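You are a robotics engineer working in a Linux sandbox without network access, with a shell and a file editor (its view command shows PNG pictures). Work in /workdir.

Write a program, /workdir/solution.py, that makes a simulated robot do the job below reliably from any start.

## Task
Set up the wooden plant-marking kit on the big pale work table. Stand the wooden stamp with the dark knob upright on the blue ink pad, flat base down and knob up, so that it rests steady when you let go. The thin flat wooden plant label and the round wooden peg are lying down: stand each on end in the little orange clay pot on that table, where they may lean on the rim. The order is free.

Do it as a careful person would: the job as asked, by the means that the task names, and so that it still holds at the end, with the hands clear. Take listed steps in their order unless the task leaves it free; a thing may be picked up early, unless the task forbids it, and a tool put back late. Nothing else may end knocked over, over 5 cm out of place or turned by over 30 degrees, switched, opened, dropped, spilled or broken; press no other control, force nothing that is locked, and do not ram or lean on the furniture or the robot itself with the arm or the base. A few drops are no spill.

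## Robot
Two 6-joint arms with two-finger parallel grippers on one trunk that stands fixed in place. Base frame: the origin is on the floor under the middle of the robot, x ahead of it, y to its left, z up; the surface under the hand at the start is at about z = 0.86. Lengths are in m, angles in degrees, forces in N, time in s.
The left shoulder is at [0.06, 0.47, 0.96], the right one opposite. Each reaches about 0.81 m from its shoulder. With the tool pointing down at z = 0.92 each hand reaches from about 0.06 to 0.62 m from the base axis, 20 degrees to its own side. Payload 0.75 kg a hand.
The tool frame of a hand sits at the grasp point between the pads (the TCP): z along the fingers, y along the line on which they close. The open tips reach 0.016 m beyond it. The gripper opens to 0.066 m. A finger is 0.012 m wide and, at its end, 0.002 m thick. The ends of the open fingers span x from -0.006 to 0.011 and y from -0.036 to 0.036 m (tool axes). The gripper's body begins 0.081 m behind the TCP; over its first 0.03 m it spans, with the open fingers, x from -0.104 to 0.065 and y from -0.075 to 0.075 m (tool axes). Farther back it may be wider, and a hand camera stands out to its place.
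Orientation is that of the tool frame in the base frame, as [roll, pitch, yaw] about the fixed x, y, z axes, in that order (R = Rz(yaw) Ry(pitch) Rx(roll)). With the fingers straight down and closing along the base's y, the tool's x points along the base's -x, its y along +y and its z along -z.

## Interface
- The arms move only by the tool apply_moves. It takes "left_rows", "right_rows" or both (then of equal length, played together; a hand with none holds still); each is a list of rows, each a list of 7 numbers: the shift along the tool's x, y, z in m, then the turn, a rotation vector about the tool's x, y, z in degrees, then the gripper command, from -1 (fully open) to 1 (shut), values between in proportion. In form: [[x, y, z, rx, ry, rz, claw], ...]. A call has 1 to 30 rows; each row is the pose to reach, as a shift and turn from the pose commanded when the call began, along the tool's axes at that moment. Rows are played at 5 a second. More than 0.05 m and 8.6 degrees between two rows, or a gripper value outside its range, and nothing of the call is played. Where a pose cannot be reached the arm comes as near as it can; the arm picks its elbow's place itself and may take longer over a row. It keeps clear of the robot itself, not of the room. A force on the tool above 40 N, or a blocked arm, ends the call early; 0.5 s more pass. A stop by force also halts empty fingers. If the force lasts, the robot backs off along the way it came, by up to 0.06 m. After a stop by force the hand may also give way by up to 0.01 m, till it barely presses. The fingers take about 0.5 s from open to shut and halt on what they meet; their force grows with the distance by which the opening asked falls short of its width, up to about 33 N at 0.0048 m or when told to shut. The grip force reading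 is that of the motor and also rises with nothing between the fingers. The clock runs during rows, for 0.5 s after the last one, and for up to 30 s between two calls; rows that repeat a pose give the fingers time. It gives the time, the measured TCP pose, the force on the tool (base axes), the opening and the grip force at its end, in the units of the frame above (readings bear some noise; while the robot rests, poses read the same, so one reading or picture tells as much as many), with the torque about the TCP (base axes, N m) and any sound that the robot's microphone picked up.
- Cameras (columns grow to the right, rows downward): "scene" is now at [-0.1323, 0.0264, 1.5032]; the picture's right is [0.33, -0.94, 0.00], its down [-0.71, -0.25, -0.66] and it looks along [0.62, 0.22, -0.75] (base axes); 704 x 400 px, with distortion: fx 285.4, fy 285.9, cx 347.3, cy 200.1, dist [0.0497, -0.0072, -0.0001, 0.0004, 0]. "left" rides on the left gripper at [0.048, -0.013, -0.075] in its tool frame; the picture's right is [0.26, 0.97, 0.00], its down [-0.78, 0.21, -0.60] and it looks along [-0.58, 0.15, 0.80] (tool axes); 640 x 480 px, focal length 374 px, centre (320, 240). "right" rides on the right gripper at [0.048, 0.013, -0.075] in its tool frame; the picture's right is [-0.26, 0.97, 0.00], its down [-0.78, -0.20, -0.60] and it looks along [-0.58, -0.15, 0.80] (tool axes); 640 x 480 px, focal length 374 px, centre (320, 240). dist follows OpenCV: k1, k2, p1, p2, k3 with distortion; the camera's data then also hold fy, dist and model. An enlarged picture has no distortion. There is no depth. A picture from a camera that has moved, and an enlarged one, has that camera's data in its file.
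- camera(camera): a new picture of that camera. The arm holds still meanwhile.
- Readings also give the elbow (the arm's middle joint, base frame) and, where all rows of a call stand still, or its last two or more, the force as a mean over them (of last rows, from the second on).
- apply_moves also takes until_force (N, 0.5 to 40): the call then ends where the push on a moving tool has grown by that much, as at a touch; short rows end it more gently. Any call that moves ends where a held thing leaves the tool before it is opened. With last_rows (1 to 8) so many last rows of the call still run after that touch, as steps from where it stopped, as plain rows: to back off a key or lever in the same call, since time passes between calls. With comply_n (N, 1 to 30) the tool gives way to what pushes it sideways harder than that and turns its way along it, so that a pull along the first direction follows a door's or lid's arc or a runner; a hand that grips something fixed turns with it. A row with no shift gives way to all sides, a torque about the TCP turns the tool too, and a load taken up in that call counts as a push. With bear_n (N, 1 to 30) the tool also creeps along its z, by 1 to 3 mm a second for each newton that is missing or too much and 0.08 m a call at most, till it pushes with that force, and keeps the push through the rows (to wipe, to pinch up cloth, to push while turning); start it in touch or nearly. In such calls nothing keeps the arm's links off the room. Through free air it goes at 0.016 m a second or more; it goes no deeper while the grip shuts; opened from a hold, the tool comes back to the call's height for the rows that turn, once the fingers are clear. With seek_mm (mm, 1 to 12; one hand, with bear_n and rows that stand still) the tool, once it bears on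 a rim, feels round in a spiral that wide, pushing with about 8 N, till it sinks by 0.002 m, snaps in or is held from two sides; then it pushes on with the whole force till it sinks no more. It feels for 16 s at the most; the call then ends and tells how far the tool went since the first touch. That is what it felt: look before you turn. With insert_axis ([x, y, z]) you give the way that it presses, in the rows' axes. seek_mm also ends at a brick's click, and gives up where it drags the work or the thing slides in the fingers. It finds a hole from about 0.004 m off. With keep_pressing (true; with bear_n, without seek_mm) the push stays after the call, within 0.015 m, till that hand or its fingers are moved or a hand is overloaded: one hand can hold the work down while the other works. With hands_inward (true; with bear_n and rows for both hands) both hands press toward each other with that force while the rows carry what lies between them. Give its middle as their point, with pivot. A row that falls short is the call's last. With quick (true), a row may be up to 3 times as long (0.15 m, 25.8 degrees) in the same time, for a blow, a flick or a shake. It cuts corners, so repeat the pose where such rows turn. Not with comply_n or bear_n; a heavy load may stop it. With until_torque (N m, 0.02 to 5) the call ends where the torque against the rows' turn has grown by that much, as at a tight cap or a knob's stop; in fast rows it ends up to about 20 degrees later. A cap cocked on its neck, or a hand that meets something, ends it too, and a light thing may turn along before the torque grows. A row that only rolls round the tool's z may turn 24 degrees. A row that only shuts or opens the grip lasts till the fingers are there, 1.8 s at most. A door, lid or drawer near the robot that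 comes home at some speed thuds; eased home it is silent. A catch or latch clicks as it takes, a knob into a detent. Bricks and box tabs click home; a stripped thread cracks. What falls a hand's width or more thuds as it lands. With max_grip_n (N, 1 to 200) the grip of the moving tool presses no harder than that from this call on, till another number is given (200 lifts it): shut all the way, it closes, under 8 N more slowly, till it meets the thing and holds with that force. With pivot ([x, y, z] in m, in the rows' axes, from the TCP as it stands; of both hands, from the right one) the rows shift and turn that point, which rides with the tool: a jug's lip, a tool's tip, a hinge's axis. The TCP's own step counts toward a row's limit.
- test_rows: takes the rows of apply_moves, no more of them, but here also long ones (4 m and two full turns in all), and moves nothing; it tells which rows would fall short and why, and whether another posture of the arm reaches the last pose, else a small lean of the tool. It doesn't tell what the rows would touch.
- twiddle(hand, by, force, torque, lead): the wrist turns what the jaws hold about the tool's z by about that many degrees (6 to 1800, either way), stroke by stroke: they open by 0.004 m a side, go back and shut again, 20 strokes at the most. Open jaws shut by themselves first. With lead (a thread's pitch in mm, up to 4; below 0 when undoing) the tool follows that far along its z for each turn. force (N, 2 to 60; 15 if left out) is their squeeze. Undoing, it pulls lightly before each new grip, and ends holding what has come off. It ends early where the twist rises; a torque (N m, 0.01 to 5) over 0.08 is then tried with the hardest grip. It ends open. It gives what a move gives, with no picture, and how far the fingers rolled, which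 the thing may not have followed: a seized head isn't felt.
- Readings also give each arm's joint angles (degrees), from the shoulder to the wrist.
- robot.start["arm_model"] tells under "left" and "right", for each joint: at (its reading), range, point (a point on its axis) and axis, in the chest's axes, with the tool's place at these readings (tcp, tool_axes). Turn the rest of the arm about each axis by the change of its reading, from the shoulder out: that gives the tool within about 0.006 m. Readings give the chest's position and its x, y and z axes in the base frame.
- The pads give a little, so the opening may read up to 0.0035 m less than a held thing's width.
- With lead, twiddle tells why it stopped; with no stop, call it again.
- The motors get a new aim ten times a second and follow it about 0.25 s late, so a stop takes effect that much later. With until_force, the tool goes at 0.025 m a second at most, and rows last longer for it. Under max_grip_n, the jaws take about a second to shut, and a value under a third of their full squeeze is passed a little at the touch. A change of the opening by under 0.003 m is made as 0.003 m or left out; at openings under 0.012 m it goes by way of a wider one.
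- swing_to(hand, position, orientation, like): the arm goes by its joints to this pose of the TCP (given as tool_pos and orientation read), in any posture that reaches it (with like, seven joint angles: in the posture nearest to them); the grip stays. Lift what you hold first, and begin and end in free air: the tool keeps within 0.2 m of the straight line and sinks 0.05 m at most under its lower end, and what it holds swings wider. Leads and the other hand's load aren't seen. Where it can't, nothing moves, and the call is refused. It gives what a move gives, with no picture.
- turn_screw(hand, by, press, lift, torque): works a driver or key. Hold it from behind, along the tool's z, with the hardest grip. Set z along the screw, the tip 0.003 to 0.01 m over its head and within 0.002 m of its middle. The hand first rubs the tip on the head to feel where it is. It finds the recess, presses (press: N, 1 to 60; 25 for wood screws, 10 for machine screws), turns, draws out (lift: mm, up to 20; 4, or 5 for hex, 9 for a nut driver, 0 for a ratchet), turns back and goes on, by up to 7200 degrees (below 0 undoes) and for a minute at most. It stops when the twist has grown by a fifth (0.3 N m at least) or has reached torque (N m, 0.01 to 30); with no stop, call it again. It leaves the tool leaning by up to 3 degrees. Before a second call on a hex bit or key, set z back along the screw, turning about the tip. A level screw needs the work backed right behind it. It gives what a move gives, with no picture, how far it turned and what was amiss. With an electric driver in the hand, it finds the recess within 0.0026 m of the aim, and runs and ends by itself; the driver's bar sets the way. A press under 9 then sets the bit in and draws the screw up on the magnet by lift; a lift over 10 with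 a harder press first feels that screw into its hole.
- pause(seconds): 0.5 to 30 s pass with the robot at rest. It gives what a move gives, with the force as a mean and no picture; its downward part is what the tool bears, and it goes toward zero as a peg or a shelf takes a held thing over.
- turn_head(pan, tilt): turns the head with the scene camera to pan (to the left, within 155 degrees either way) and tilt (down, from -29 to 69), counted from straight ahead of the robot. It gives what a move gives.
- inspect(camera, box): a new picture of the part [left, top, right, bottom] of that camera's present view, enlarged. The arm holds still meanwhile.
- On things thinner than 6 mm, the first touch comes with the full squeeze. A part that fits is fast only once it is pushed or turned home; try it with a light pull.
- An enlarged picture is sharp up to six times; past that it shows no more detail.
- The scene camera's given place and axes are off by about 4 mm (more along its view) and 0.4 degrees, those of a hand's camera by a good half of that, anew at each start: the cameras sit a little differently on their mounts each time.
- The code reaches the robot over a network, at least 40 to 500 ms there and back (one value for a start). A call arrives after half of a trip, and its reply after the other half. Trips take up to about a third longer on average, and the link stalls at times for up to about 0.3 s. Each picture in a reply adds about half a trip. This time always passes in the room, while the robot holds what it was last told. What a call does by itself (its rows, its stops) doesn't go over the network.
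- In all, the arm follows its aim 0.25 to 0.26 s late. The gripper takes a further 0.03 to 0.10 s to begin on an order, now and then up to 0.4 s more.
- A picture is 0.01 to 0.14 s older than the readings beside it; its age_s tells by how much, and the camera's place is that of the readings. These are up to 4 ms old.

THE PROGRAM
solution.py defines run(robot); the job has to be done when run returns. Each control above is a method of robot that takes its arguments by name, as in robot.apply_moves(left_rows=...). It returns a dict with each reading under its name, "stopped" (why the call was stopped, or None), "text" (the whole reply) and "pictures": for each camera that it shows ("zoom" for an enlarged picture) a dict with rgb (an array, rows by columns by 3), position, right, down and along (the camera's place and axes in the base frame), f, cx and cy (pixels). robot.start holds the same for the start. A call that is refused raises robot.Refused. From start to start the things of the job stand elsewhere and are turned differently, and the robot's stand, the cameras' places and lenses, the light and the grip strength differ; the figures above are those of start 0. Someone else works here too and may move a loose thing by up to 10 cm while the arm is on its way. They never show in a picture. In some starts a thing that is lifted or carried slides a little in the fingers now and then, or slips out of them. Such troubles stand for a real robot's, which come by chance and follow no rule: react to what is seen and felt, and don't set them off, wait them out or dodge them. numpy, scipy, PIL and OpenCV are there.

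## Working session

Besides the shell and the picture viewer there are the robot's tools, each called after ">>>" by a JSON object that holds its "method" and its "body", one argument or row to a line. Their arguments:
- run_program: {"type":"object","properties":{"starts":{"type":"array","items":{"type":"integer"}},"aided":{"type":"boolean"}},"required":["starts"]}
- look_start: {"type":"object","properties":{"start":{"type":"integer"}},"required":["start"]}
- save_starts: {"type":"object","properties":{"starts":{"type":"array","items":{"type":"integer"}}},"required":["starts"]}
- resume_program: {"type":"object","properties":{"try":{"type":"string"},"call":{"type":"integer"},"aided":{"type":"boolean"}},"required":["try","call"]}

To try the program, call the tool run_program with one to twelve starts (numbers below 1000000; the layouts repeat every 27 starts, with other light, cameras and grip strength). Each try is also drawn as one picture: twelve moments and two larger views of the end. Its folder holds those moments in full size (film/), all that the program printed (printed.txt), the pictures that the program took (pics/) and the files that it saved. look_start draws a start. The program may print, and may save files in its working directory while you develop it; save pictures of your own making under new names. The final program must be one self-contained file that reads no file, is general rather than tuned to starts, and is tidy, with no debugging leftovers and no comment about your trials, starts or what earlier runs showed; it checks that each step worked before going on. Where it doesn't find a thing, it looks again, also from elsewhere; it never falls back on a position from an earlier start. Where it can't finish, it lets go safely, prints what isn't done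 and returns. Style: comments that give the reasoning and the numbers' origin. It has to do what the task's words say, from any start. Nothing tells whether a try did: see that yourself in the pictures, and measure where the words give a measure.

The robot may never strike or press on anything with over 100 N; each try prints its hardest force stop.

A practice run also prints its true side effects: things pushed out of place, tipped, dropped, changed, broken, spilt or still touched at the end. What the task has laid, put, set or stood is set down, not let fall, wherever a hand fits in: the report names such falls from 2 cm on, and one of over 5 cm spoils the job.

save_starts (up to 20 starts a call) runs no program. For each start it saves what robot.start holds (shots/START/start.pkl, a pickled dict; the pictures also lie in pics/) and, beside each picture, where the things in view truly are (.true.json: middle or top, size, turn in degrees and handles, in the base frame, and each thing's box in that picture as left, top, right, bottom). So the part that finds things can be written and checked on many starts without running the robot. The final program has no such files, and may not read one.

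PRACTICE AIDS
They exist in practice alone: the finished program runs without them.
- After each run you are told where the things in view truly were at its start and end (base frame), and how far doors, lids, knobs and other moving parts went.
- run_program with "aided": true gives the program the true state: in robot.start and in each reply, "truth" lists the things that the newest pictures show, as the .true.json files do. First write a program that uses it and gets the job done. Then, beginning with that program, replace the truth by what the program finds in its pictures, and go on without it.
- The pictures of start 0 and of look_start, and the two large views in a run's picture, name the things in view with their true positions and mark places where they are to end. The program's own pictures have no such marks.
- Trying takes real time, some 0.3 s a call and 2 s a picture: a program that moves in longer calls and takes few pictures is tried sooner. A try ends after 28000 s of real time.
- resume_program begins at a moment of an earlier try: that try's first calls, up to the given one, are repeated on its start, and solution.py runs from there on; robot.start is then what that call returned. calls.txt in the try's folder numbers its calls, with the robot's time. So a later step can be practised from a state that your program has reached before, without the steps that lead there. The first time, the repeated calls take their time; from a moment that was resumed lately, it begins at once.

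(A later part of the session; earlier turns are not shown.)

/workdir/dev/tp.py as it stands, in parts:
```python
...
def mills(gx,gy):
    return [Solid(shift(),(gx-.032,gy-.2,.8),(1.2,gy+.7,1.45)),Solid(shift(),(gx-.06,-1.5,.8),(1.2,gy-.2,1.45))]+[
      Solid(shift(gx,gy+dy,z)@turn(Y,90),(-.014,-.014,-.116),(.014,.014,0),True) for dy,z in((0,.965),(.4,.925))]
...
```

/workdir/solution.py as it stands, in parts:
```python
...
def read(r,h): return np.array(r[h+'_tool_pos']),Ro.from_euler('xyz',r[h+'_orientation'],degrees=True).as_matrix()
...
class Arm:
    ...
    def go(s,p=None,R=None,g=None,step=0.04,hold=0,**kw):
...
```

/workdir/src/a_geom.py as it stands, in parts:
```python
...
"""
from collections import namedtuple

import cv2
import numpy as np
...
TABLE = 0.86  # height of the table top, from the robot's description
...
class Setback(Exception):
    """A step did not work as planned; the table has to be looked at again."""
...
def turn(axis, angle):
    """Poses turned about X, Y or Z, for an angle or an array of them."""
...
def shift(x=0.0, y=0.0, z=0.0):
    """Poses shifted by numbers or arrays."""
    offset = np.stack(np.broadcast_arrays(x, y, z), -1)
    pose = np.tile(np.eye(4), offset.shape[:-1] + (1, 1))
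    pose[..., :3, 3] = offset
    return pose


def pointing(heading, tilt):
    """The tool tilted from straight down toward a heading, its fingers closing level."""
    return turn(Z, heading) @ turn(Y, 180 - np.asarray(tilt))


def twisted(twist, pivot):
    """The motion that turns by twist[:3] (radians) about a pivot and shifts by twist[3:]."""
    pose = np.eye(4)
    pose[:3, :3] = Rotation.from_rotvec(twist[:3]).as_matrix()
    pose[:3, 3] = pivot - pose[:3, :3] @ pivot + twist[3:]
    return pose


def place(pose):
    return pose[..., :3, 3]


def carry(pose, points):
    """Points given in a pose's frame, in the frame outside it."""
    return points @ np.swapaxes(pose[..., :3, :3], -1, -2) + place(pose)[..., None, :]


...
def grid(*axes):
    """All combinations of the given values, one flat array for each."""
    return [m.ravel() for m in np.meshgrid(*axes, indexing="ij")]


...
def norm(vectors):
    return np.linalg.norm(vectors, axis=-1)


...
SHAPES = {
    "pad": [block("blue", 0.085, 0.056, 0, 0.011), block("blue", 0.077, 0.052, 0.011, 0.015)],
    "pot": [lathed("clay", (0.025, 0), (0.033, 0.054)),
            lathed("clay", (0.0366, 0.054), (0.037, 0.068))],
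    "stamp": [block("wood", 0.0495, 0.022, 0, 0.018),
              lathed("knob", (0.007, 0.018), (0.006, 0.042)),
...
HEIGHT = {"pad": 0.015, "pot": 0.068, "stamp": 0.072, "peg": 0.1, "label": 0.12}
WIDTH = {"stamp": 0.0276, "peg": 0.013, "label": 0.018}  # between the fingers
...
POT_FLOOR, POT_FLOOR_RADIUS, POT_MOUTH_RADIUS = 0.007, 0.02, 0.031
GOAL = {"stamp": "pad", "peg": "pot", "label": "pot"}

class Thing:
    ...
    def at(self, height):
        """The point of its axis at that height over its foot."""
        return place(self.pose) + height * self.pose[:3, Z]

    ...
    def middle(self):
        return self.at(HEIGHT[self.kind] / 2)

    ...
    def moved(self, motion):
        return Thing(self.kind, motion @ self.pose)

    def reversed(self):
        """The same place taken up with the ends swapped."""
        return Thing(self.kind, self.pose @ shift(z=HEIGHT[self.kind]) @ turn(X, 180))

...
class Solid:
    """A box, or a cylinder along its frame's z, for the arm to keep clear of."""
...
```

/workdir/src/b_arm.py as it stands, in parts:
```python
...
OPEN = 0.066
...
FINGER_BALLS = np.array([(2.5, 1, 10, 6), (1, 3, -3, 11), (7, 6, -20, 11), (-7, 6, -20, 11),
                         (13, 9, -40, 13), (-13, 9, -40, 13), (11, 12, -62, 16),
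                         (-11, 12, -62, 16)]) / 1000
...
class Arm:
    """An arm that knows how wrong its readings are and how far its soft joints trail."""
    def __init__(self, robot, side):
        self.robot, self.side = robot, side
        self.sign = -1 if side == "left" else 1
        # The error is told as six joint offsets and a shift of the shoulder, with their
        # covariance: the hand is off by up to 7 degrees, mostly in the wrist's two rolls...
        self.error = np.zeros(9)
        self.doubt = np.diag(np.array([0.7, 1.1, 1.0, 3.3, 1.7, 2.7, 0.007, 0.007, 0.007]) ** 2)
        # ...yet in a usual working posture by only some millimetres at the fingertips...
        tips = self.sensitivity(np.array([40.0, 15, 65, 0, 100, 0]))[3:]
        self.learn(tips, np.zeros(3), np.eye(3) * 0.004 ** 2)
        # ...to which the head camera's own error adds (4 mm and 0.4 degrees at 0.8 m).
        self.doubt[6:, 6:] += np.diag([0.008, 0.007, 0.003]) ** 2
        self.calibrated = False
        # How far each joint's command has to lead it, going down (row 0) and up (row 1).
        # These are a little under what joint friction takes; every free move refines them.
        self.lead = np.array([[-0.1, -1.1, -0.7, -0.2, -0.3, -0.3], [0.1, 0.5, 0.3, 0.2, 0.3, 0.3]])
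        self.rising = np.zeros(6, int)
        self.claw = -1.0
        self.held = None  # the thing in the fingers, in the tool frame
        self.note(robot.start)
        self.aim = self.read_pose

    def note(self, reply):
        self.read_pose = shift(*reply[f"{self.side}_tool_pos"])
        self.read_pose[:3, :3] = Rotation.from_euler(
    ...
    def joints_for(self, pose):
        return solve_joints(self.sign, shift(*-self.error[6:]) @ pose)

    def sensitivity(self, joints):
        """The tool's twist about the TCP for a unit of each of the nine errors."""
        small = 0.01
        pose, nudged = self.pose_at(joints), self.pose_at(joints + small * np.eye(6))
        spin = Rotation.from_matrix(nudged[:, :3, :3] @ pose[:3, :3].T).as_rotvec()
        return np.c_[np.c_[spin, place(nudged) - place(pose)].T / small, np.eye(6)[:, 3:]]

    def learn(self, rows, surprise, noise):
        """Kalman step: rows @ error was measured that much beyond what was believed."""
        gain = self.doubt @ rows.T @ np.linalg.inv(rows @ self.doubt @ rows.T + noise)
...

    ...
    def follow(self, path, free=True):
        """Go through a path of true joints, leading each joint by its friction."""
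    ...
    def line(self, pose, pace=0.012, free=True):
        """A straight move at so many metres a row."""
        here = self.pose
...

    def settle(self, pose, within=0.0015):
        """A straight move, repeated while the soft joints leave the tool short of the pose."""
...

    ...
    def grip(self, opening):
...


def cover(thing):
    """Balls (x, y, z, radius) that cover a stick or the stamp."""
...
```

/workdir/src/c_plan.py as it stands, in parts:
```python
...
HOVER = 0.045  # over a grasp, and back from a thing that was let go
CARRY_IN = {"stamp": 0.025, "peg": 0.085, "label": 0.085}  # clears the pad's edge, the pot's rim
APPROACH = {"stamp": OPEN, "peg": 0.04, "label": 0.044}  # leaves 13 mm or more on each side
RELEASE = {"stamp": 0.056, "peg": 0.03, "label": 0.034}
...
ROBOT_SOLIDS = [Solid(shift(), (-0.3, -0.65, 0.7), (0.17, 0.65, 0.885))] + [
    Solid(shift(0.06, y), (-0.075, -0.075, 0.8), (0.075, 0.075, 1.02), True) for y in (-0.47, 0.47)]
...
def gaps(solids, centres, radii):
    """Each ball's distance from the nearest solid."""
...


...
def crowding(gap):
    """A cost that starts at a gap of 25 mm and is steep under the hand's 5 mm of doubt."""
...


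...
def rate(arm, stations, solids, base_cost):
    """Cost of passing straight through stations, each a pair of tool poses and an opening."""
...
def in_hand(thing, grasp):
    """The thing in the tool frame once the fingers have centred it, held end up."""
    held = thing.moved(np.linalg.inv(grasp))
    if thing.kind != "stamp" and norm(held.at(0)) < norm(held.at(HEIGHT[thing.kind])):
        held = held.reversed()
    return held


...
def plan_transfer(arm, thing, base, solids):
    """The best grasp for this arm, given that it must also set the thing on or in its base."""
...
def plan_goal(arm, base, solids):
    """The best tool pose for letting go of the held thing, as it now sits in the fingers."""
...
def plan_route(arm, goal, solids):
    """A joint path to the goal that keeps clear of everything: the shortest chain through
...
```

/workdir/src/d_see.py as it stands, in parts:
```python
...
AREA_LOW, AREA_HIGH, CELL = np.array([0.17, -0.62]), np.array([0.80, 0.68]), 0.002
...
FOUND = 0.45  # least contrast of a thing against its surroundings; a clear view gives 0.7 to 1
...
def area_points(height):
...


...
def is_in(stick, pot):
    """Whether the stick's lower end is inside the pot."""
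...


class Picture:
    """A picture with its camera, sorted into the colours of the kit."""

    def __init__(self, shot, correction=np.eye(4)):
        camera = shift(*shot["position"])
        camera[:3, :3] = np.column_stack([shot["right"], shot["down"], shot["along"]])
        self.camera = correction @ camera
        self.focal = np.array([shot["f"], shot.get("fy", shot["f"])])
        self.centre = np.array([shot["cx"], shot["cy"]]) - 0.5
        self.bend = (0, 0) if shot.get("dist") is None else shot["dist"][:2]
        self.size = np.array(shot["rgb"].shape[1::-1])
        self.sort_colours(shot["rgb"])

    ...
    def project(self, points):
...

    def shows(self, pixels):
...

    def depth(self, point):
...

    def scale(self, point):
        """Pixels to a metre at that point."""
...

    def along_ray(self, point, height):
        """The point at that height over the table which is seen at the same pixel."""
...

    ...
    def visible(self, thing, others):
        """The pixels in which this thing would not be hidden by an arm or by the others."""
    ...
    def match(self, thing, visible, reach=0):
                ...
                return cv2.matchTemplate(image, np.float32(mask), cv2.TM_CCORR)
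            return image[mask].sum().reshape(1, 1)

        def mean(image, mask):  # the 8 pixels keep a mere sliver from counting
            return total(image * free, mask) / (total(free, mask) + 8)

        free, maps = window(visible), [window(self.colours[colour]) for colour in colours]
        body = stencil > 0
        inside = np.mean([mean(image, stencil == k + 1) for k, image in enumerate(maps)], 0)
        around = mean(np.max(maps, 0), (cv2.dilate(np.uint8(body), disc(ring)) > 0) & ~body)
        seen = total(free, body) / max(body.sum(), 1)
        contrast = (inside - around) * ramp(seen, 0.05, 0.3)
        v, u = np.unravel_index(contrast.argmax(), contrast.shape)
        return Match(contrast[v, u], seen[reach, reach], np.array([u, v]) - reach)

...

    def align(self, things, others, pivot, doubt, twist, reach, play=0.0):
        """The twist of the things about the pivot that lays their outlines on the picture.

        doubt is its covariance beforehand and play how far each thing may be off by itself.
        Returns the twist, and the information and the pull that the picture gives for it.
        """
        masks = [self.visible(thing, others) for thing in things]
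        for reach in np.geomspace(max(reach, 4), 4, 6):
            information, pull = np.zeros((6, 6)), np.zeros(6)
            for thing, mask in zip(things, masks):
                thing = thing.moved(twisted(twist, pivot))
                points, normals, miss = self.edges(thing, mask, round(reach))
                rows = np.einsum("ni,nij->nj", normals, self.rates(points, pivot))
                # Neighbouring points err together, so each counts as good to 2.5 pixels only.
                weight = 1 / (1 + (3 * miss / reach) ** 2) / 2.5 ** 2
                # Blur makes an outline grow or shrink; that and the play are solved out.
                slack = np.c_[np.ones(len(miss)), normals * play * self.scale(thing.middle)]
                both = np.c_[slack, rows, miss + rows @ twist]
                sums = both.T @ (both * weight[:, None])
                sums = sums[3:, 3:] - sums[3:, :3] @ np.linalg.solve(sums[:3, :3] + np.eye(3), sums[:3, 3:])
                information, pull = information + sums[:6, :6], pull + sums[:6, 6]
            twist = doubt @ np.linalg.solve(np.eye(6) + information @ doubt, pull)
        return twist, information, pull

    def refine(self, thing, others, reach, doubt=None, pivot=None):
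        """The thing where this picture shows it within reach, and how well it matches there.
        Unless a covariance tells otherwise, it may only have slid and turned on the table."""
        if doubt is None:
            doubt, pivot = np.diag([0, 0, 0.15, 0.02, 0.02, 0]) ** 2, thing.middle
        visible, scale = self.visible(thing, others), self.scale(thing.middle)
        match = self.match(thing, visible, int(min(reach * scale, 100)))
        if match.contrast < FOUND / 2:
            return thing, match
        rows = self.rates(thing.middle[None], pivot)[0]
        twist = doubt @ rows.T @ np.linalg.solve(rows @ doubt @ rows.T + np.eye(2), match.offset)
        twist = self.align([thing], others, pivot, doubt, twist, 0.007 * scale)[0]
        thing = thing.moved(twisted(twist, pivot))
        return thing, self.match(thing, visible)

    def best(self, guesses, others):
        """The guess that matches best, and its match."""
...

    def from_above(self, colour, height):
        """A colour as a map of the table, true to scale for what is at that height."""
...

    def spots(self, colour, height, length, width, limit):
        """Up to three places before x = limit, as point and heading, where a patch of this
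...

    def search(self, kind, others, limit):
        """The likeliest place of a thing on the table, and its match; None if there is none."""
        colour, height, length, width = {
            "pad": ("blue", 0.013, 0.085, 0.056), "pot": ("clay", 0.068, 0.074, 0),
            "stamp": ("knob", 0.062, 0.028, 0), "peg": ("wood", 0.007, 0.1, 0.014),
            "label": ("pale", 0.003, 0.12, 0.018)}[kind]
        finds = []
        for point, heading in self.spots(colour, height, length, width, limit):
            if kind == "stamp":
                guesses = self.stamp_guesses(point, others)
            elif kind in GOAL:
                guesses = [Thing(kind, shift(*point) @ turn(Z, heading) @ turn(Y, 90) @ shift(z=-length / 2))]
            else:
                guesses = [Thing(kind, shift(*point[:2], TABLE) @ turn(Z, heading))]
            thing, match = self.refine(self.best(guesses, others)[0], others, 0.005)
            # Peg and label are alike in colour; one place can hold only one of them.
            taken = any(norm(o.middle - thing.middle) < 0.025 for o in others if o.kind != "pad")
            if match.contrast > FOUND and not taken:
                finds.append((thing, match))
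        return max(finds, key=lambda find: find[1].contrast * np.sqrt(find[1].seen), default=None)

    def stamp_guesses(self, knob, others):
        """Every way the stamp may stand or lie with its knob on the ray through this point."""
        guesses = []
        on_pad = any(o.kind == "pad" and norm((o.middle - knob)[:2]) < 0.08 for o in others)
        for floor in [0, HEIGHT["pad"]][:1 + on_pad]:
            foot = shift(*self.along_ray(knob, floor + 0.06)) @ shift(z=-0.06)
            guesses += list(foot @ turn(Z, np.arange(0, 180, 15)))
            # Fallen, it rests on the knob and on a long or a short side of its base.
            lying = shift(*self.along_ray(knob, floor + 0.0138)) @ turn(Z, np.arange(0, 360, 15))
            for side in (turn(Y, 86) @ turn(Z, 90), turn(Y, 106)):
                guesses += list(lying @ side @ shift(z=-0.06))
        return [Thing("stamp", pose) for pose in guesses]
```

View /workdir/v/a.png

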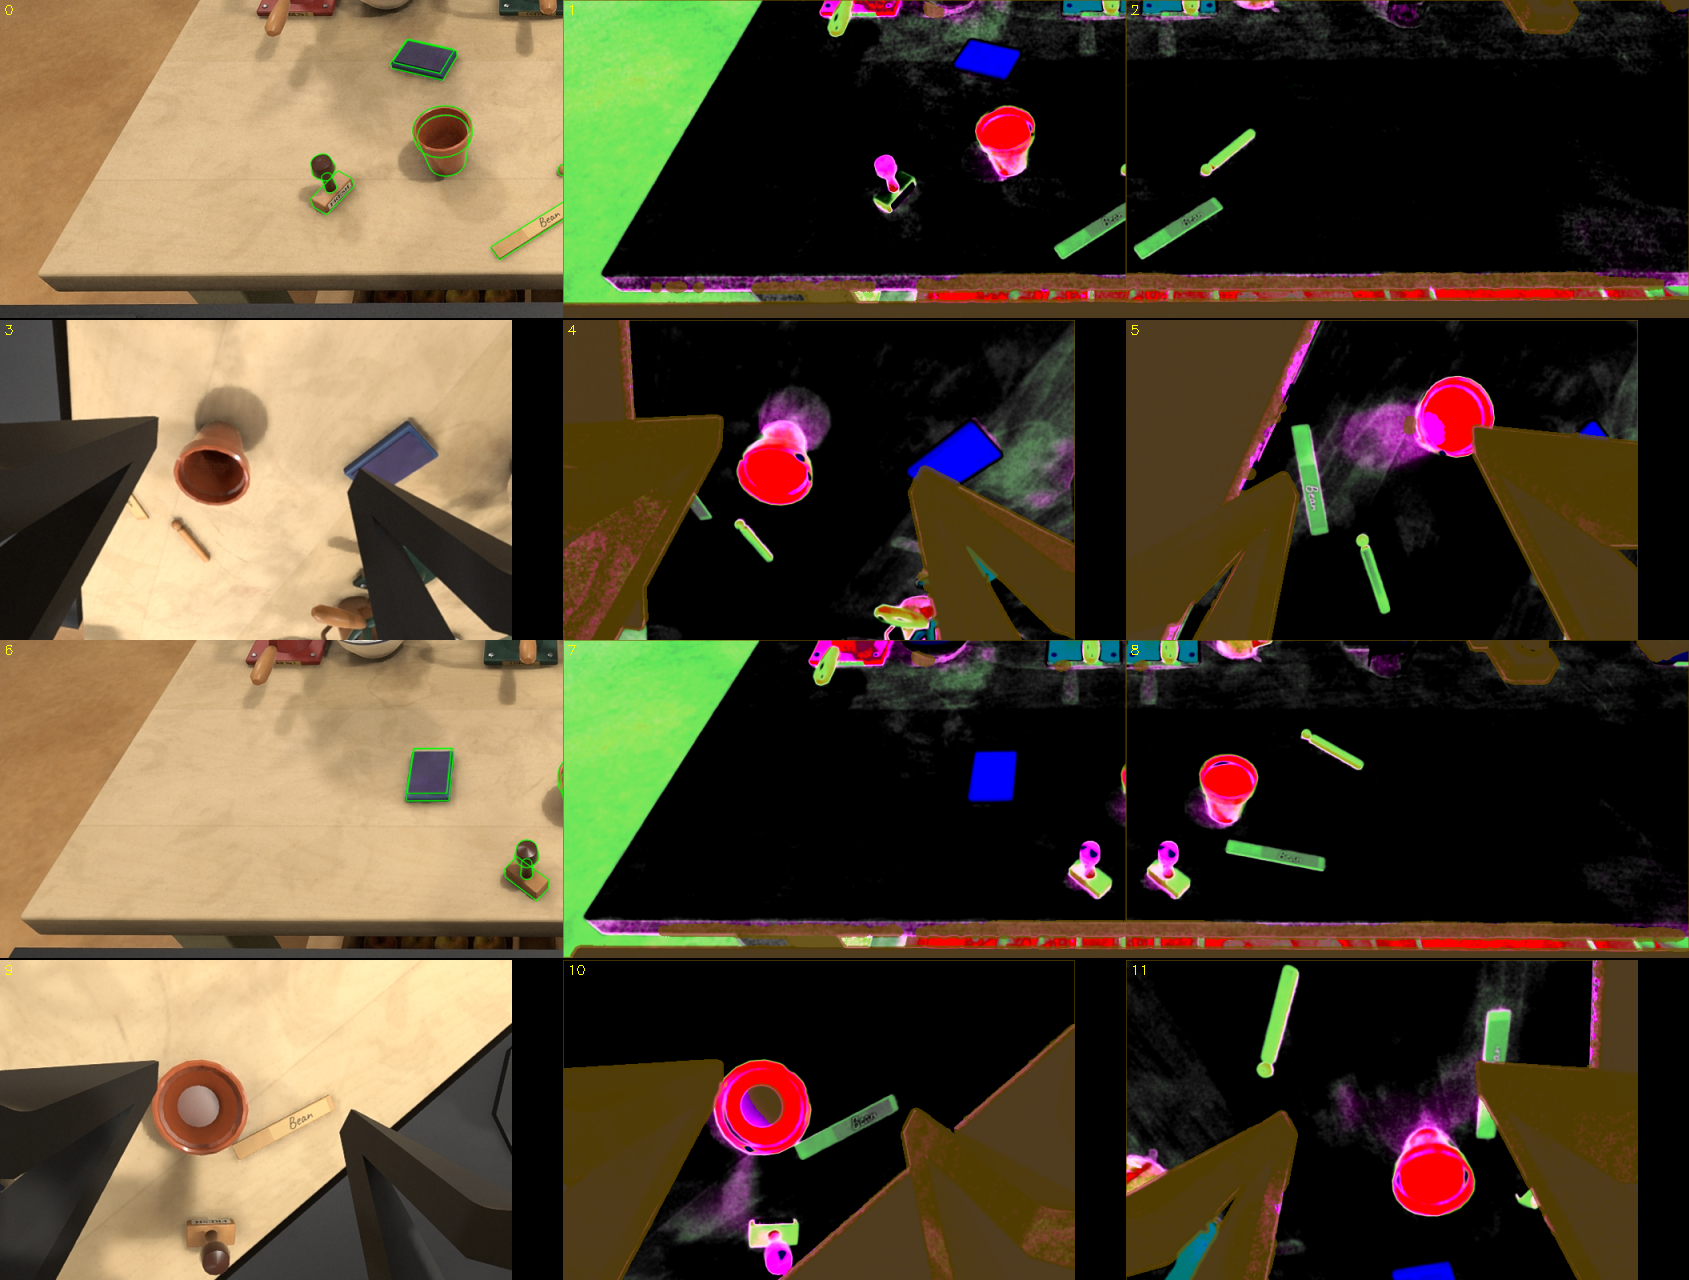

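```bash
cd /workdir && python3 - <<'E'
s=open('src/d_see.py').read()
s=s.replace('''        inside = np.mean([mean(image, stencil == k + 1) for k, image in enumerate(maps)], 0)
''','''        # The stamp's varnished base may gleam like the table, so its knob counts double.
        inside = np.average([mean(image, stencil == k + 1) for k, image in enumerate(maps)], 0,
                            [1 + (colour == "knob") for colour in colours])
''')
s=s.replace('''    def align(self, things, others, pivot, doubt, twist, reach, play=0.0):''','''    def align(self, things, plays, others, pivot, doubt, twist, reach):''')
s=s.replace("doubt is its covariance beforehand and play how far each thing may be off by itself.","doubt is its covariance beforehand; plays tell how far each thing may be off by itself.")
s=s.replace("for thing, mask in zip(things, masks):","for thing, play, mask in zip(things, plays, masks):")
s=s.replace("self.align([thing], others, pivot","self.align([thing], [0], others, pivot")
a=s.index('    def search(self');b=s.index('    def stamp_guesses')
s=s[:a]+'''    def search(self, kind, others, limit):
        """The places on the table where this kind of thing shows, each with its match."""
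        colour, height, length, width = {
            "pad": ("blue", 0.013, 0.085, 0.056), "pot": ("clay", 0.068, 0.074, 0),
            "stamp": ("knob", 0.062, 0.028, 0), "peg": ("wood", 0.007, 0.1, 0.014),
            "label": ("pale", 0.003, 0.12, 0.018)}[kind]
        for point, heading in self.spots(colour, height, length, width, limit):
            if kind == "stamp":
                guesses = [self.best(self.stamp_guesses(point, others), others)[0]]
            elif kind in STICKS:  # they are alike in colour, so both are tried on each spot
                guesses = [lying(stick, point, heading) for stick in STICKS]
            else:
                guesses = [Thing(kind, shift(*point[:2], TABLE) @ turn(Z, heading))]
            thing, match = max((self.refine(guess, others, 0.008) for guess in guesses), key=merit)
            if thing.kind == kind and match.contrast > FOUND:
                yield thing, match

    def search_pot(self, kind, pot, others):
        """The best match for a stick that stands in the pot, upright or against the rim."""
        out, where, side = grid([0.004, 0.013], np.arange(0, 360, 60), np.arange(0, 360, 12))
        foot = out * np.exp(1j * np.radians(where))
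        to_rim = 0.025 * np.exp(1j * np.radians(side)) - foot
        lean = np.degrees(np.arctan2(np.abs(to_rim), HEIGHT["pot"] - POT_FLOOR))
        feet = pot.pose @ shift(foot.real, foot.imag, POT_FLOOR)
        poses = np.concatenate([feet @ turn(Z, np.angle(to_rim, deg=True)) @ turn(Y, lean), feet[::30]])
        thing, _ = self.best([Thing(kind, pose) for pose in poses], others)
        thing, _ = self.best([Thing(kind, thing.pose @ turn(Z, spin)) for spin in range(0, 180, 20)]
                             + [thing.reversed()], others)
        return self.refine(thing, others, 0.002, np.diag([0.05, 0.05, 0.05, 0.003, 0.003, 0.001]) ** 2,
                           thing.at(0))

    def right_way_round(self, stick, others):
        """The stick with its top end, the peg's ball or the label's writing, told from its foot."""
        ways = [stick, stick.reversed()]
        if stick.kind == "peg":
            # The neck behind the ball leaves a notch in each side of the outline.
            sign, image = -1, self.colours["wood"]
            y, z = grid([-0.0062, -0.0055, 0.0055, 0.0062], np.linspace(0.0838, 0.0868, 5))
        else:
            sign, image = -1, np.minimum(self.light - np.median(self.light), -0.25)  # dark ink
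            y, z = grid(np.linspace(-0.005, 0.005, 8), np.linspace(0.065, 0.105, 40))
        marks = [self.project(carry(way.pose, np.c_[0 * y, y, z])) for way in ways]
        return ways[np.argmax([sign * map_coordinates(image, m.T[::-1], order=1).mean() for m in marks])]

'''+s[b:]
s=s.replace('''class Picture:
''','''def lying(kind, point, heading):
    """A stick flat on the table with its middle over the point."""
    half_thickness = {"peg": 0.007, "label": 0.002}[kind]
    return Thing(kind, shift(*point[:2], TABLE + half_thickness) @ turn(Z, heading) @ turn(Y, 90)
                 @ shift(z=-HEIGHT[kind] / 2))


def merit(find):
    """Ranks pairs of a thing and its match: clear and wholly in view is best."""
    return find[1].contrast * np.sqrt(find[1].seen)


class Picture:
''')
s=s.replace("            lying = shift(*self.along_ray","            fallen = shift(*self.along_ray").replace("list(lying @ side","list(fallen @ side")
s=s.replace('''            sign, image = -1, self.colours["wood"]''','''            image = self.colours["wood"]''').replace('''            sign, image = -1, np.minimum(''','''            image = np.minimum(''').replace("np.argmax([sign * map_coordinates(image","np.argmin([map_coordinates(image")
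open('src/d_see.py','w').write(s)
s=open('src/a_geom.py').read()
s=s.replace('''GOAL = {''','''STICKS = ("peg", "label")
GOAL = {''').replace("from collections import namedtuple\n","from collections import namedtuple\nfrom itertools import combinations\n")
open('src/a_geom.py','w').write(s)
E
cat > src/e_job.py <<'E'

# --------------------------------------------------------------------------------- the job

ROUNDS = 16  # three are needed when nothing is moved and nothing slips
# The two mills at the back, as the head camera shows them: the colour of each one's base plate,
# and the height of the crank handle that sticks out 0.115 m before the plate's front edge.
MILLS = (("green", 0.965), ("red", 0.925))


def in_view(eye, points, centres, radii):
    """For each posture's balls, which points can be seen from the eye past them."""
    rays = points - eye[..., None, :]
    far = norm(rays)[..., None]
    balls = centres - eye[..., None, :]
    along = np.einsum("...pi,...bi->...pb", rays / far, balls)
    beside = (balls ** 2).sum(-1)[..., None, :] - along ** 2
    return ~((beside < radii ** 2) & (along > 0) & (along < far)).any(-1)


class Job:
    def __init__(self, robot):
        self.robot = robot
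        self.arms = [Arm(robot, "left"), Arm(robot, "right")]
        self.things = {}  # by kind, all that is known and not in a hand
        self.fixtures, self.back = [], AREA_HIGH[X]  # the machines, and where they begin
        self.carried = set()  # kinds that have been in a hand, so may be in the pot
        self.failures = {(arm.side, kind): 0 for arm in self.arms for kind in GOAL}
        self.overview = None

    def others(self, *kinds):
        return [thing for kind, thing in self.things.items() if kind not in kinds]

    def solids(self, *kinds):
        """Everything to keep clear of, save the things of these kinds."""
        return self.fixtures + [solid for thing in self.others(*kinds) for solid in thing.solids()]

    # The head camera.

    def enlarge(self, points, border):
        """An enlarged picture of the part of the view that holds these points."""
        pixels = self.overview.project(np.array(points))
        border = border * self.overview.scale(np.mean(points, 0))
        box = np.clip([pixels.min(0) - border, pixels.max(0) + border], 0, self.overview.size)
        reply = self.robot.inspect(camera="scene", box=[int(edge) for edge in box.ravel()])
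        return Picture(reply["pictures"]["zoom"])

    def close_up(self, *things):
        return self.enlarge([thing.at(height) for thing in things
                             for height in (0, HEIGHT[thing.kind])], 0.06)

    def tiles(self):
        """The whole work area in two pictures that overlap by more than the label's length."""
        return [self.enlarge([(x, y, TABLE) for x in (AREA_LOW[X], AREA_HIGH[X]) for y in ys], 0.01)
                for ys in ((AREA_LOW[Y], 0.11), (-0.05, AREA_HIGH[Y]))]

    def find_machines(self, tiles):
        """Fence off the row of machines along the back of the table, going by the mills."""
        x, y = np.meshgrid(*[np.arange(-36, 37) * CELL] * 2, indexing="ij")
        # The front strip of a base plate, 0.11 m wide, with bare table before and beside it.
        plate = (x >= 0) & (x < 0.024) & (np.abs(y) < 0.055)
        bare = (x > -0.024) & (x < 0.024) & (np.abs(y) < 0.07) & ~plate
        fronts = []
        for colour, height in MILLS:
            view = np.max([tile.from_above(colour, 0.006) for tile in tiles], 0)
            answer = cv2.filter2D(view, -1, plate / plate.sum() - bare / bare.sum())
            if answer.max() > 0.25:
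                front = area_points(0).reshape(-1, 3)[answer.argmax()]
                fronts.append(front)
                self.fixtures.append(Solid(shift(*front[:2], height) @ turn(Y, 90),
                                           (-0.014, -0.014, -0.115), (0.014, 0.014, 0), True))
        if len(fronts) < len(MILLS):
            self.fixtures = []
            raise Setback("the mills are not in sight")
        # Wheel and cranks stand 0.032 m before the plates; further right, a press 0.06 m.
        self.back, right = np.mean(fronts, 0)[X] - 0.032, fronts[0][Y] - 0.2
        self.fixtures += [Solid(shift(), (self.back, right, 0), (2, 2, 2)),
                          Solid(shift(), (self.back - 0.03, -2, 0), (2, right, 2))]

    def find(self, kind, tiles):
        """Look for one thing in the tiles, then measure it in a close-up. None if not found."""
        others = self.others(kind)
        finds = [find for tile in tiles for find in tile.search(kind, others, self.back + 0.03)]
        thing, match = max(finds, key=merit, default=(None, None))
        if kind in STICKS and kind in self.carried and "pot" in self.things:
            pot = self.things["pot"]
            standing = self.close_up(Thing(kind, pot.pose)).search_pot(kind, pot, others)
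            if standing[1].contrast > (match.contrast if thing and match.seen < 0.8 else FOUND * 0.7):
                if not thing or match.seen < 0.8 or match.contrast < 0.6:
                    return standing[0]
        known = self.things.get(kind)
        if thing and known and np.abs(cover_of(thing) - cover_of(known)).max() < 0.002:
            return known
        if thing:
            picture = self.close_up(thing)
            closer, match = picture.refine(thing, others, 0.004)
            thing = closer if match.contrast > FOUND else thing
            if kind in STICKS:
                thing = picture.right_way_round(thing, others)
        return thing

    def survey(self):
        """Find all five things anew, with a hand camera where the head camera fails."""
        tiles = self.tiles()
        if not self.fixtures:
            self.find_machines(tiles)
        last = dict(self.things)
        for kind in SHAPES:
            self.things[kind] = self.find(kind, tiles)
            if self.things[kind] is None:
                del self.things[kind]
        for kind in SHAPES:
            if kind not in self.things:
                self.scout(kind, last.get(kind))

    # The hand cameras.

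    def look(self, arm, target=None):
        """Match the arm to the known things that its camera shows.

        Returns the picture and the kinds that were seen in their places. The target counts
        most, so that what error remains lies elsewhere.
        """
        shot = self.robot.camera(camera=arm.side)["pictures"][arm.side]
        picture = Picture(shot, arm.pose @ np.linalg.inv(arm.read_pose))
        others = self.others() + ([arm.held.moved(arm.pose)] if arm.held else [])
        rows, pivot = arm.sensitivity(arm.joints), place(arm.pose)
        doubt = rows @ arm.doubt @ rows.T
        sights = []
        for thing in self.others():
            if picture.depth(thing.middle) < 0.05 or (thing.kind in STICKS and thing.lean < 60):
                continue  # behind the camera, or in the pot, where its pose is known but roughly
            rates = picture.rates(thing.middle[None], pivot)[0]
            spread = np.sqrt(np.linalg.eigvalsh(rates @ doubt @ rates.T).max())
            match = picture.match(thing, picture.visible(thing, others), int(min(3 * spread + 6, 100)))
            if match.contrast > FOUND * 0.8:
                noise = 3 + picture.scale(thing.middle) * (0.002 + 0.02 * (1 - match.seen))
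                sights.append((thing, rates / noise, match.offset / noise))
        # One error of the hand has to explain all offsets; a moved thing will not fit in.
        for count in range(len(sights), 0, -1):
            for chosen in combinations(sights, count):
                things, rates, offsets = zip(*chosen)
                rates, offsets = np.vstack(rates), np.concatenate(offsets)
                weighed = np.linalg.solve(rates @ doubt @ rates.T + np.eye(2 * count), offsets)
                if offsets @ weighed > 10 + 4 * count:
                    continue
                plays = [0.0005 if thing.kind == target else 0.0015 for thing in things]
                reach = 0.007 * max(picture.scale(thing.middle) for thing in things)
                twist, information, pull = picture.align(
                    things, plays, others, pivot, doubt, doubt @ rates.T @ weighed, reach)
                motion = twisted(twist, pivot)
                if all(picture.match(thing.moved(motion), picture.visible(thing, others)).contrast
                       > FOUND * 0.8 for thing in things):
                    # The things seem to have moved by the opposite of the hand's error.
                    noise = np.linalg.inv(information + np.eye(6) * 1e-3)
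                    believed = arm.pose
                    arm.learn(rows, -noise @ pull, noise)
                    picture.camera = arm.pose @ np.linalg.inv(believed) @ picture.camera
                    return picture, {thing.kind for thing in things}
        return picture, set()

    def viewpoint(self, arm, point, near):
        """Joints, close to the given ones, for a view of the point and of many known things."""
        rng = np.random.default_rng(sum(self.failures.values()))
        heading, tilt, roll, back = rng.uniform([0, 0, -180, 0.13], [360, 45, 180, 0.2], (6000, 4)).T
        # That puts the point a little above the gap between the fingertips in the picture.
        poses = shift(*point) @ pointing(heading, tilt) @ turn(Z, roll) @ shift(0.2 * back, 0, -back)
        cost = np.abs(arm.joints_for(poses) - near).max(-1) / 40
        marks = np.array([point] + [thing.middle for thing in self.others()])
        camera = poses @ arm.mount
        local = carry(np.linalg.inv(camera), marks)
        framed = (np.abs(local[..., :2]) < local[..., 2:] * [0.7, 0.5]).all(-1)
        finger = FINGER_BALLS + [0, OPEN / 2, 0, 0.003]
        fingers = np.vstack([finger, finger * [1, -1, 1, 1]])
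        framed &= in_view(place(camera), marks, carry(poses, fingers[:, :3]), fingers[:, 3])
        cost += np.where(framed[:, 0], -0.6 * framed.sum(-1), np.inf)
        # Before its first look the hand may be a good centimetre off, so it keeps well away.
        lower = [(poses, OPEN), (shift(0.015, 0, -0.03) @ poses, OPEN)]
        cost = rate(arm, lower, self.solids(), cost + 4)
        if not np.isfinite(cost.min()):
            raise Setback(f"the {arm.side} hand gets no view of the place")
        return arm.joints_for(poses[cost.argmin()])

    def scout(self, kind, last):
        """Search with a hand camera: where the thing last was, behind the pot, and all over."""
        points = [last.middle] if last else []
        if "pot" in self.things:
            points.append(self.overview.along_ray(self.things["pot"].at(HEIGHT["pot"]), 0))
        points += [np.array([x, y, TABLE]) for y in (0.35, 0.1, -0.1, -0.35) for x in (0.32, 0.52)]
        for point in points:
            arm = self.arms[int(point[Y] < 0)]
            self.park([other for other in self.arms if other is not arm])
            self.travel(arm, self.viewpoint(arm, point, arm.joints))
            finds = list(self.look(arm)[0].search(kind, self.others(), self.back + 0.03))
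            if finds:
                self.things[kind] = max(finds, key=merit)[0]
                break
        self.park(self.arms)

    # Moving things.

    def travel(self, arm, joints):
        arm.follow(plan_route(arm, joints, self.solids()))

    def park(self, arms):
        """Take these arms out to the sides, open, where they hide nothing from the head camera."""
        for arm in arms:
            joints = arm.joints_for(shift(0.25, -0.55 * arm.sign, 1.16) @ pointing(0, 0))
            if np.abs(joints - arm.joints).max() > 10:
                self.travel(arm, joints)
            if arm.claw > -1:
                arm.grip(OPEN)

    def confirm(self, arm, kind):
        if kind not in self.look(arm, kind)[1]:
            raise Setback(f"the {kind} is not where it was")

    def pick(self, arm, kind, grasp):
        thing = self.things[kind]
        above = shift(z=HOVER) @ grasp
        self.travel(arm, self.viewpoint(arm, thing.middle, arm.joints_for(above)))
        self.confirm(arm, kind)
        self.travel(arm, arm.joints_for(above))
        arm.grip(APPROACH[kind])
        self.confirm(arm, kind)
        if thing.lean < 45:
            arm.settle(shift(z=0.015) @ grasp, 0.003)
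            self.confirm(arm, kind)
            arm.settle(grasp)
        else:
            # The label is but 4 mm thick, so the fingertips feel for the table first.
            arm.settle(shift(z=0.01) @ grasp, 0.003)
            self.confirm(arm, kind)
            arm.settle(shift(z=0.006) @ grasp)
            if not arm.lower(0.022):
                raise Setback("the fingertips did not meet the table")
            too_high = place(arm.pose)[Z] - place(grasp)[Z]
            if too_high > 0.008:
                raise Setback("the fingertips met something above the table")
            arm.learn(arm.sensitivity(arm.joints)[5:], [-too_high], np.eye(1) * 0.001 ** 2)
        arm.grip(0)
        arm.held = in_hand(self.things.pop(kind), arm.pose)
        arm.held = arm.held.moved(shift(y=-nearest_to_tips(arm.held)[Y]))
        self.carried.add(kind)
        self.check_hold(arm)
        arm.line(above, 0.008)
        self.check_hold(arm)

    def check_hold(self, arm):
        """The opening reads the thing's width, less up to 3.5 mm that the pads give."""
        kind = arm.held.kind
        if not WIDTH[kind] - 0.008 < arm.opening < WIDTH[kind] + 0.005:
            self.things[kind], arm.held = arm.held.moved(arm.pose), None
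            lost = self.things.pop(kind)
            raise Setback(f"the {lost.kind} is not properly in the fingers")

    def measure_hold(self, arm, picture):
        """See how the thing sits in the fingers: it may have slid, or swivelled about them."""
        tool = arm.pose
        axes = np.kron(np.eye(2), tool[:3, :3])
        doubt = axes @ np.diag([0.025, 0.1, 0.025, 0.005, 0.003, 0.005]) ** 2 @ axes.T
        thing, match = picture.refine(arm.held.moved(tool), self.others(), 0.025, doubt, place(tool))
        if match.contrast > FOUND:
            arm.held = thing.moved(np.linalg.inv(tool))

    def base_in_place(self, arm, kind):
        """Check on the pad or the pot with both cameras, and on the thing in the hand."""
        base, held = self.things[kind], arm.held.moved(arm.pose)
        seen = kind in self.look(arm, kind)[1]
        picture = self.close_up(base, held)
        found, match = picture.refine(base, self.others() + [held], 0.01)
        if match.contrast > FOUND and norm(found.middle - base.middle) < 0.006:
            seen = True
        elif match.seen > 0.4:
            seen = False
        self.measure_hold(arm, picture)
        return seen

    def deliver(self, arm, waiting):
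        """Carry the held thing to its base and set it down; waiting is a place to step back to."""
        kind = arm.held.kind
        base = GOAL[kind]
        for _ in range(7):
            cost, tool = plan_goal(arm, self.things[base], self.solids(base))
            if not np.isfinite(cost):
                break
            above = shift(z=CARRY_IN[kind]) @ tool
            self.travel(arm, arm.joints_for(above))
            self.check_hold(arm)
            foot = arm.held.moved(tool)
            if not self.base_in_place(arm, base):
                self.travel(arm, waiting)
                self.check_hold(arm)
                self.find_base_again(base)
                continue
            # Where the thing sits a little differently, the hand makes up for it.
            now = arm.held.moved(tool)
            if norm(now.at(0) - foot.at(0)) < 0.015 and abs(now.lean - foot.lean) < 6:
                self.set_down(arm, shift(*foot.at(0) - now.at(0)) @ tool)
                return
        raise Setback(f"the {kind} cannot be brought to the {base}")

    def find_base_again(self, base):
        found = self.find(base, self.tiles())
        if found is None:
            raise Setback(f"the {base} is not in sight")
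        motion = found.pose @ np.linalg.inv(self.things[base].pose)
        for stick in self.others("pad", "pot", "stamp"):
            if base == "pot" and is_in(stick, self.things["pot"]):
                self.things[stick.kind] = stick.moved(motion)
        self.things[base] = found

    def set_down(self, arm, tool):
        kind = arm.held.kind
        arm.settle(shift(z=CARRY_IN[kind]) @ tool, 0.003)
        arm.settle(shift(z=0.01) @ tool, 0.002)
        self.check_hold(arm)
        # The stamp must stand before it is let go. A stick needs no push, which would only
        # swivel it: it stops at the pot's floor as reckoned, or sooner if it touches.
        arm.lower(0.024 if kind == "stamp" else 0.014)
        self.let_go(arm)

    def let_go(self, arm):
        thing, arm.held = arm.held.moved(arm.pose), None
        arm.grip(RELEASE[thing.kind])
        self.things[thing.kind] = thing
        arm.line(arm.pose @ shift(z=-HOVER), 0.008)

    def put_back(self, arm, grasp):
        """Lay the held thing down as it was picked up, on the nearest free spot."""
        x, y = grid(*[np.arange(-0.12, 0.13, 0.02)] * 2)
        poses = shift(x, y) @ grasp
        balls = cover(arm.held)
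        gap = gaps(self.solids() + ROBOT_SOLIDS, carry(poses, balls[:, :3]), balls[:, 3]).min(-1)
        cost = rate(arm, [(shift(z=HOVER) @ poses, OPEN), (poses, OPEN)], self.solids(),
                    5 * np.hypot(x, y) + crowding(gap))
        self.travel(arm, arm.joints_for(shift(z=HOVER) @ poses[cost.argmin()]))
        arm.lower(HOVER + 0.01)
        self.let_go(arm)

    def transfer(self, kind):
        thing, base = self.things[kind], self.things[GOAL[kind]]
        plans = [plan_transfer(arm, thing, base, self.solids(kind, base.kind)) for arm in self.arms]
        # An arm that has failed at this thing gives way to the other, if that can do it at all.
        cost, arm, grasp = min(plans, key=lambda p: p.cost + 0.5 * self.failures[p.arm.side, kind])
        try:
            if not np.isfinite(cost):
                raise Setback(f"neither arm can bring the {kind} to the {base.kind}")
            self.pick(arm, kind, grasp)
            self.deliver(arm, arm.joints)
        except Setback as setback:
            print(f"Trying again: {setback}.")
            self.failures[arm.side, kind] += 1
            if arm.held:
                self.put_back(arm, grasp)
            elif place(arm.pose)[Z] < TABLE + 0.1:
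                arm.grip(APPROACH[kind])
                arm.line(shift(z=HOVER) @ arm.pose)

    def is_done(self, kind):
        thing, base = self.things.get(kind), self.things.get(GOAL[kind])
        if thing is None or base is None:
            return False
        if kind in STICKS:
            return is_in(thing, base) and abs(np.cos(np.radians(thing.lean))) > 0.65
        # Upright at the height of the felt, with its foot well inside the felt's edge.
        x, y, z = place(np.linalg.inv(base.pose) @ thing.pose)
        return thing.lean < 10 and abs(x) < 0.025 and abs(y) < 0.018 and z > HEIGHT["pad"] / 2

    def work(self):
        """Go on till all is seen to be done, and return what is not."""
        for round_number in range(ROUNDS + 1):
            try:
                self.park(self.arms)
                if self.overview is None:
                    self.robot.turn_head(pan=0, tilt=45)  # takes in the whole work area
                    self.overview = Picture(self.robot.camera(camera="scene")["pictures"]["scene"])
                self.survey()
                # The peg goes in before the label: it is shorter, so leaves more room to work.
                left = [kind for kind in GOAL if not self.is_done(kind)
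                        and kind in self.things and GOAL[kind] in self.things]
                if not left or round_number == ROUNDS:
                    break
                self.transfer(min(left, key=lambda kind: sum(
                    self.failures[arm.side, kind] for arm in self.arms) // 3))
            except Setback as setback:
                print(f"Trying again: {setback}.")
        return [kind for kind in GOAL if not self.is_done(kind)]


def run(robot):
    undone = Job(robot).work()
    for kind in undone:
        print(f"Not done: the {kind} is not seen standing at the {GOAL[kind]}.")
    if not undone:
        print("Done: the stamp stands on the pad, the peg and the label in the pot.")
E
python3 - <<'E'
import re
s=open('/workdir/src/e_job.py').read()
s=s.replace('''        if thing and known and np.abs(cover_of(thing) - cover_of(known)).max() < 0.002:
            return known
''','''        if thing and known and kind not in self.carried and same_place(thing, known):
            return known
''')
s=s.replace('''class Job:
''','''def same_place(a, b):
    """Whether two sightings agree within 3 mm, whichever way round the thing was taken."""
    axis = Z if a.kind in STICKS else X
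    aligned = a.kind == "pot" or abs(a.pose[:3, axis] @ b.pose[:3, axis]) > np.cos(np.radians(5))
    return aligned and norm(a.middle - b.middle) < 0.003


class Job:
''')
s=s.replace('''        arm.held = in_hand(self.things.pop(kind), arm.pose)
        arm.held = arm.held.moved(shift(y=-nearest_to_tips(arm.held)[Y]))
''','''        arm.held = in_hand(self.things.pop(kind), arm.pose)
''')
s=s.replace('''            self.things[kind], arm.held = arm.held.moved(arm.pose), None
            lost = self.things.pop(kind)
            raise Setback(f"the {lost.kind} is not properly in the fingers")''','''            arm.held = None
            raise Setback(f"the {kind} is not properly in the fingers")''')
open('/workdir/src/e_job.py','w').write(s)
s=open('/workdir/src/c_plan.py').read()
s=s.replace('''        held = held.reversed()
    return held
''','''        held = held.reversed()
    return held.moved(shift(y=-held.at(HEIGHT[thing.kind] * 0.8)[Y]))
''')
open('/workdir/src/c_plan.py','w').write(s)
s=open('/workdir/src/b_arm.py').read()
s=s.replace('''        self.calibrated = False
''','').replace('''        self.aim = self.read_pose

    def note''','''        self.aim = self.read_pose
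        self.mount = np.linalg.inv(self.read_pose) @ camera_pose(robot.start["pictures"][side])

    def note''')
open('/workdir/src/b_arm.py','w').write(s)
s=open('/workdir/src/a_geom.py').read()
s=s.replace('''def place(pose):''','''def camera_pose(shot):
    pose = shift(*shot["position"])
    pose[:3, :3] = np.column_stack([shot["right"], shot["down"], shot["along"]])
    return pose


def place(pose):''')
open('/workdir/src/a_geom.py','w').write(s)
s=open('/workdir/src/d_see.py').read()
s=s.replace('''        camera = shift(*shot["position"])
        camera[:3, :3] = np.column_stack([shot["right"], shot["down"], shot["along"]])
        self.camera = correction @ camera
''','''        self.camera = correction @ camera_pose(shot)
''')
open('/workdir/src/d_see.py','w').write(s)
E
cat > dev/wrap.py <<'E'


# ======== development wrapper ========
import pickle, traceback, builtins, time
np.set_printoptions(precision=1, suppress=True, linewidth=200)
_LOG, _EV, _ST = [], [], {"n": 0, "t": 0, "truth": {}}
def _say(*a):
    _EV.append("%3d %5.1f " % (_ST["n"], _ST["t"]) + " ".join(str(x) for x in a))
_print = builtins.print
def print(*a):
    _say("PRINT", *a); _print(_ST["n"], *a)
class _Robot:
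    def __init__(s, r): s._r = r; s.start = r.start; s.Refused = r.Refused
    def __getattr__(s, name):
        f = getattr(s._r, name)
        def call(**kw):
            rep = f(**kw); _ST["n"] += 1; _ST["t"] = rep.get("clock", _ST["t"])
            job = _ST.get("job")
            e = dict(n=_ST["n"], name=name, kw=kw, rep={k: v for k, v in rep.items() if k not in ("text", "pictures")}, pics={})
            for k, p in rep.get("pictures", {}).items():
                e["pics"][k] = dict(p, rgb=cv2.imencode(".png", p["rgb"])[1])
            if job and e["pics"]:
                e["things"] = {k: t.pose for k, t in job.things.items() if t}
                e["arms"] = {a.side: dict(error=a.error, doubt=a.doubt, read=a.read_pose, held=a.held and (a.held.kind, a.held.pose)) for a in job.arms}
            if rep.get("stopped"): _say("STOPPED", rep["stopped"])
            _LOG.append(e); return rep
        return call
def _tap(cls, name, tell):
    f = getattr(cls, name) if cls else globals()[name]
    def g(*a, **k):
        before = tell(None, *a, **k); out = f(*a, **k); _say(name, before(out)); return out
    setattr(cls, name, g) if cls else globals().__setitem__(name, g)
def _d(a, b):
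    return "%s mm %s deg" % ((place(b) - place(a)) * 1000, np.degrees(Rotation.from_matrix(b[:3, :3] @ a[:3, :3].T).as_rotvec()))
def _th(t): return "None" if t is None else "%s %s lean %.0f" % (t.kind, t.middle * 1000, t.lean)
def _look(_, job, arm, target=None):
    p = arm.pose; return lambda o: "%s %s %s %s" % (arm.side, target, sorted(o[1]), _d(p, arm.pose))
_tap(Job, "look", _look)
_tap(Job, "find", lambda _, j, k, t: lambda o: _th(o))
_tap(Job, "find_machines", lambda _, j, t: lambda o: "back %.3f" % j.back)
_tap(Job, "base_in_place", lambda _, j, a, k: lambda o: o)
def _mh(_, job, arm, pic):
    h = arm.held; return lambda o: "tool frame foot %s, middle %s" % (_d(h.pose, arm.held.pose), (arm.held.middle - h.middle) * 1000)
_tap(Job, "measure_hold", _mh)
_tap(Picture, "search_pot", lambda _, p, k, *a: lambda o: "%s c%.2f s%.2f" % (_th(o[0]), o[1].contrast, o[1].seen))
_tap(Arm, "settle", lambda _, a, pose, *r: lambda o: "%s miss %s" % (place(pose) * 1000, _d(pose, a.pose)))
def _lo(_, a, d):
    p = a.pose; return lambda o: "%s %s F %s" % (o, _d(p, a.pose), _LOG[-1]["rep"][a.side + "_wrist_force"])
_tap(Arm, "lower", _lo)
_tap(Arm, "grip", lambda _, a, o_: lambda o: "%.3f -> %.4f %s N" % (o_, a.opening, _LOG[-1]["rep"][a.side + "_grasp_force"]))
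_tap(Job, "travel", lambda _, j, a, q: lambda o: "%s %s miss %s open %.4f" % (a.side, q.round(), a.joints - q, a.opening))
_tl = lambda T: np.degrees(np.arccos(-T[2, 2]))
_tap(None, "plan_transfer", lambda _, a, t, *r: lambda o: "%s %s cost %.1f tilt %.0f" % (a.side, t.kind, o.cost, _tl(o.grasp)))
_tap(None, "plan_goal", lambda _, a, *r: lambda o: "cost %.1f tilt %.0f" % (o[0], _tl(o[1])))
_init = Job.__init__
def _init2(s, r): _init(s, r); _ST["job"] = s
Job.__init__ = _init2
_run = run
def run(robot):
    t0 = time.process_time()
    try: _run(_Robot(robot))
    except Exception: _say(traceback.format_exc()); _print(traceback.format_exc()[-900:])
    finally:
        _say("cpu %.0f" % (time.process_time() - t0))
        open("events.txt", "w").write("\n".join(_EV) + "\n"); pickle.dump(_LOG, open("log.pkl", "wb"))
E
cat > build.sh <<'E'
#!/bin/sh
# ./build.sh [dev]
cd /workdir && cat src/a_geom.py src/b_arm.py src/c_plan.py src/d_see.py src/e_job.py > solution.py
[ "$1" = dev ] && cat dev/wrap.py >> solution.py
python3 -c "import ast;ast.parse(open('/workdir/solution.py').read())" && wc -l solution.py
E
chmod +x build.sh; ./build.sh dev; python3 -c "import solution"; df -h /workdir | tail -1
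```

```text
1376 solution.py
/dev/vda        252G  1.7G   80G   3% /
```

>>> {"method": "run_program", "body": {
  "starts": [0],
  "aided": true
}}

```text
start 0: the program ran to its end; ended at 694 s after 446 calls; force stops 0; side effects: none; picture: runs/007_start0/film.png
truly, at the start (base frame, m): rubber stamp middle [0.306, 0.234, 0.896], turned -30.0 degrees; ink pad middle [0.546, 0.146, 0.867], turned -108.0 degrees; dolly peg middle [0.368, -0.087, 0.867], turned 133.0 degrees; seedling pot middle [0.358, 0.096, 0.894], turned 80.0 degrees; plant label middle [0.258, -0.02, 0.862], turned -145.0 degrees; coffee mill crank middle [0.619, -0.04, 1.051], turned to 0.0 degrees (shut 0.0, open 360.0); grain mill crank middle [0.597, 0.357, 0.965], turned to 0.0 degrees (shut 0.0, open 360.0)
truly, at the end (base frame, m): rubber stamp middle [0.306, 0.234, 0.896], turned -30.0 degrees; ink pad middle [0.546, 0.146, 0.867], turned -108.0 degrees; dolly peg middle [0.342, 0.092, 0.915], turned -167.0 degrees; seedling pot middle [0.356, 0.108, 0.894], turned 79.0 degrees; plant label middle [0.352, 0.131, 0.919], turned -168.0 degrees; nutcracker ram middle [0.65, -0.62, 1.05], slid to 0.0 (shut 0.0, open 0.06); grain mill crank middle [0.597, 0.357, 0.965], turned to 0.0 degrees (shut 0.0, open 360.0)
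truly, parts that move: coffee mill crank turns from 0 (shut) to 360 (open) degrees: 0 at the start, 0 to 0 on the way, 0 at the end; grain mill crank turns from 0 (shut) to 360 (open) degrees: 0 at the start, 0 to 0 on the way, 0 at the end; citrus press ram slides from 0 (shut) to 75 (open) mm: 0 at the start, 0 to 0 on the way, 0 at the end; nutcracker ram slides from 0 (shut) to 60 (open) mm: 0 at the start, 0 to 0 on the way, 0 at the end; citrus press lever turns from 0 (shut) to 110 (open) degrees: 0 at the start, 0 to 0 on the way, 0 at the end; nutcracker lever turns from 0 (shut) to 110 (open) degrees: 0 at the start, 0 to 0 on the way, 0 at the end
15 Trying again: the stamp is not where it was.
22 Trying again: the stamp is not where it was.
28 Trying again: the stamp is not where it was.
99 Trying again: the peg cannot be brought to the pot.
193 Trying again: the peg cannot be brought to the pot.
284 Trying again: the peg cannot be brought to the pot.
349 Trying again: the stamp is not where it was.
357 Trying again: the stamp is not where it was.
365 Trying again: the stamp is not where it was.
410 Trying again: the peg is not where it was.
418 Trying again: the peg is not where it was.
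424 Trying again: neither arm can bring the peg to the pot.
431 Trying again: the stamp is not where it was.
439 Trying again: the stamp is not where it was.
446 Not done: the stamp is not seen standing at the pad.
446 Not done: the peg is not seen standing at the pot.
```

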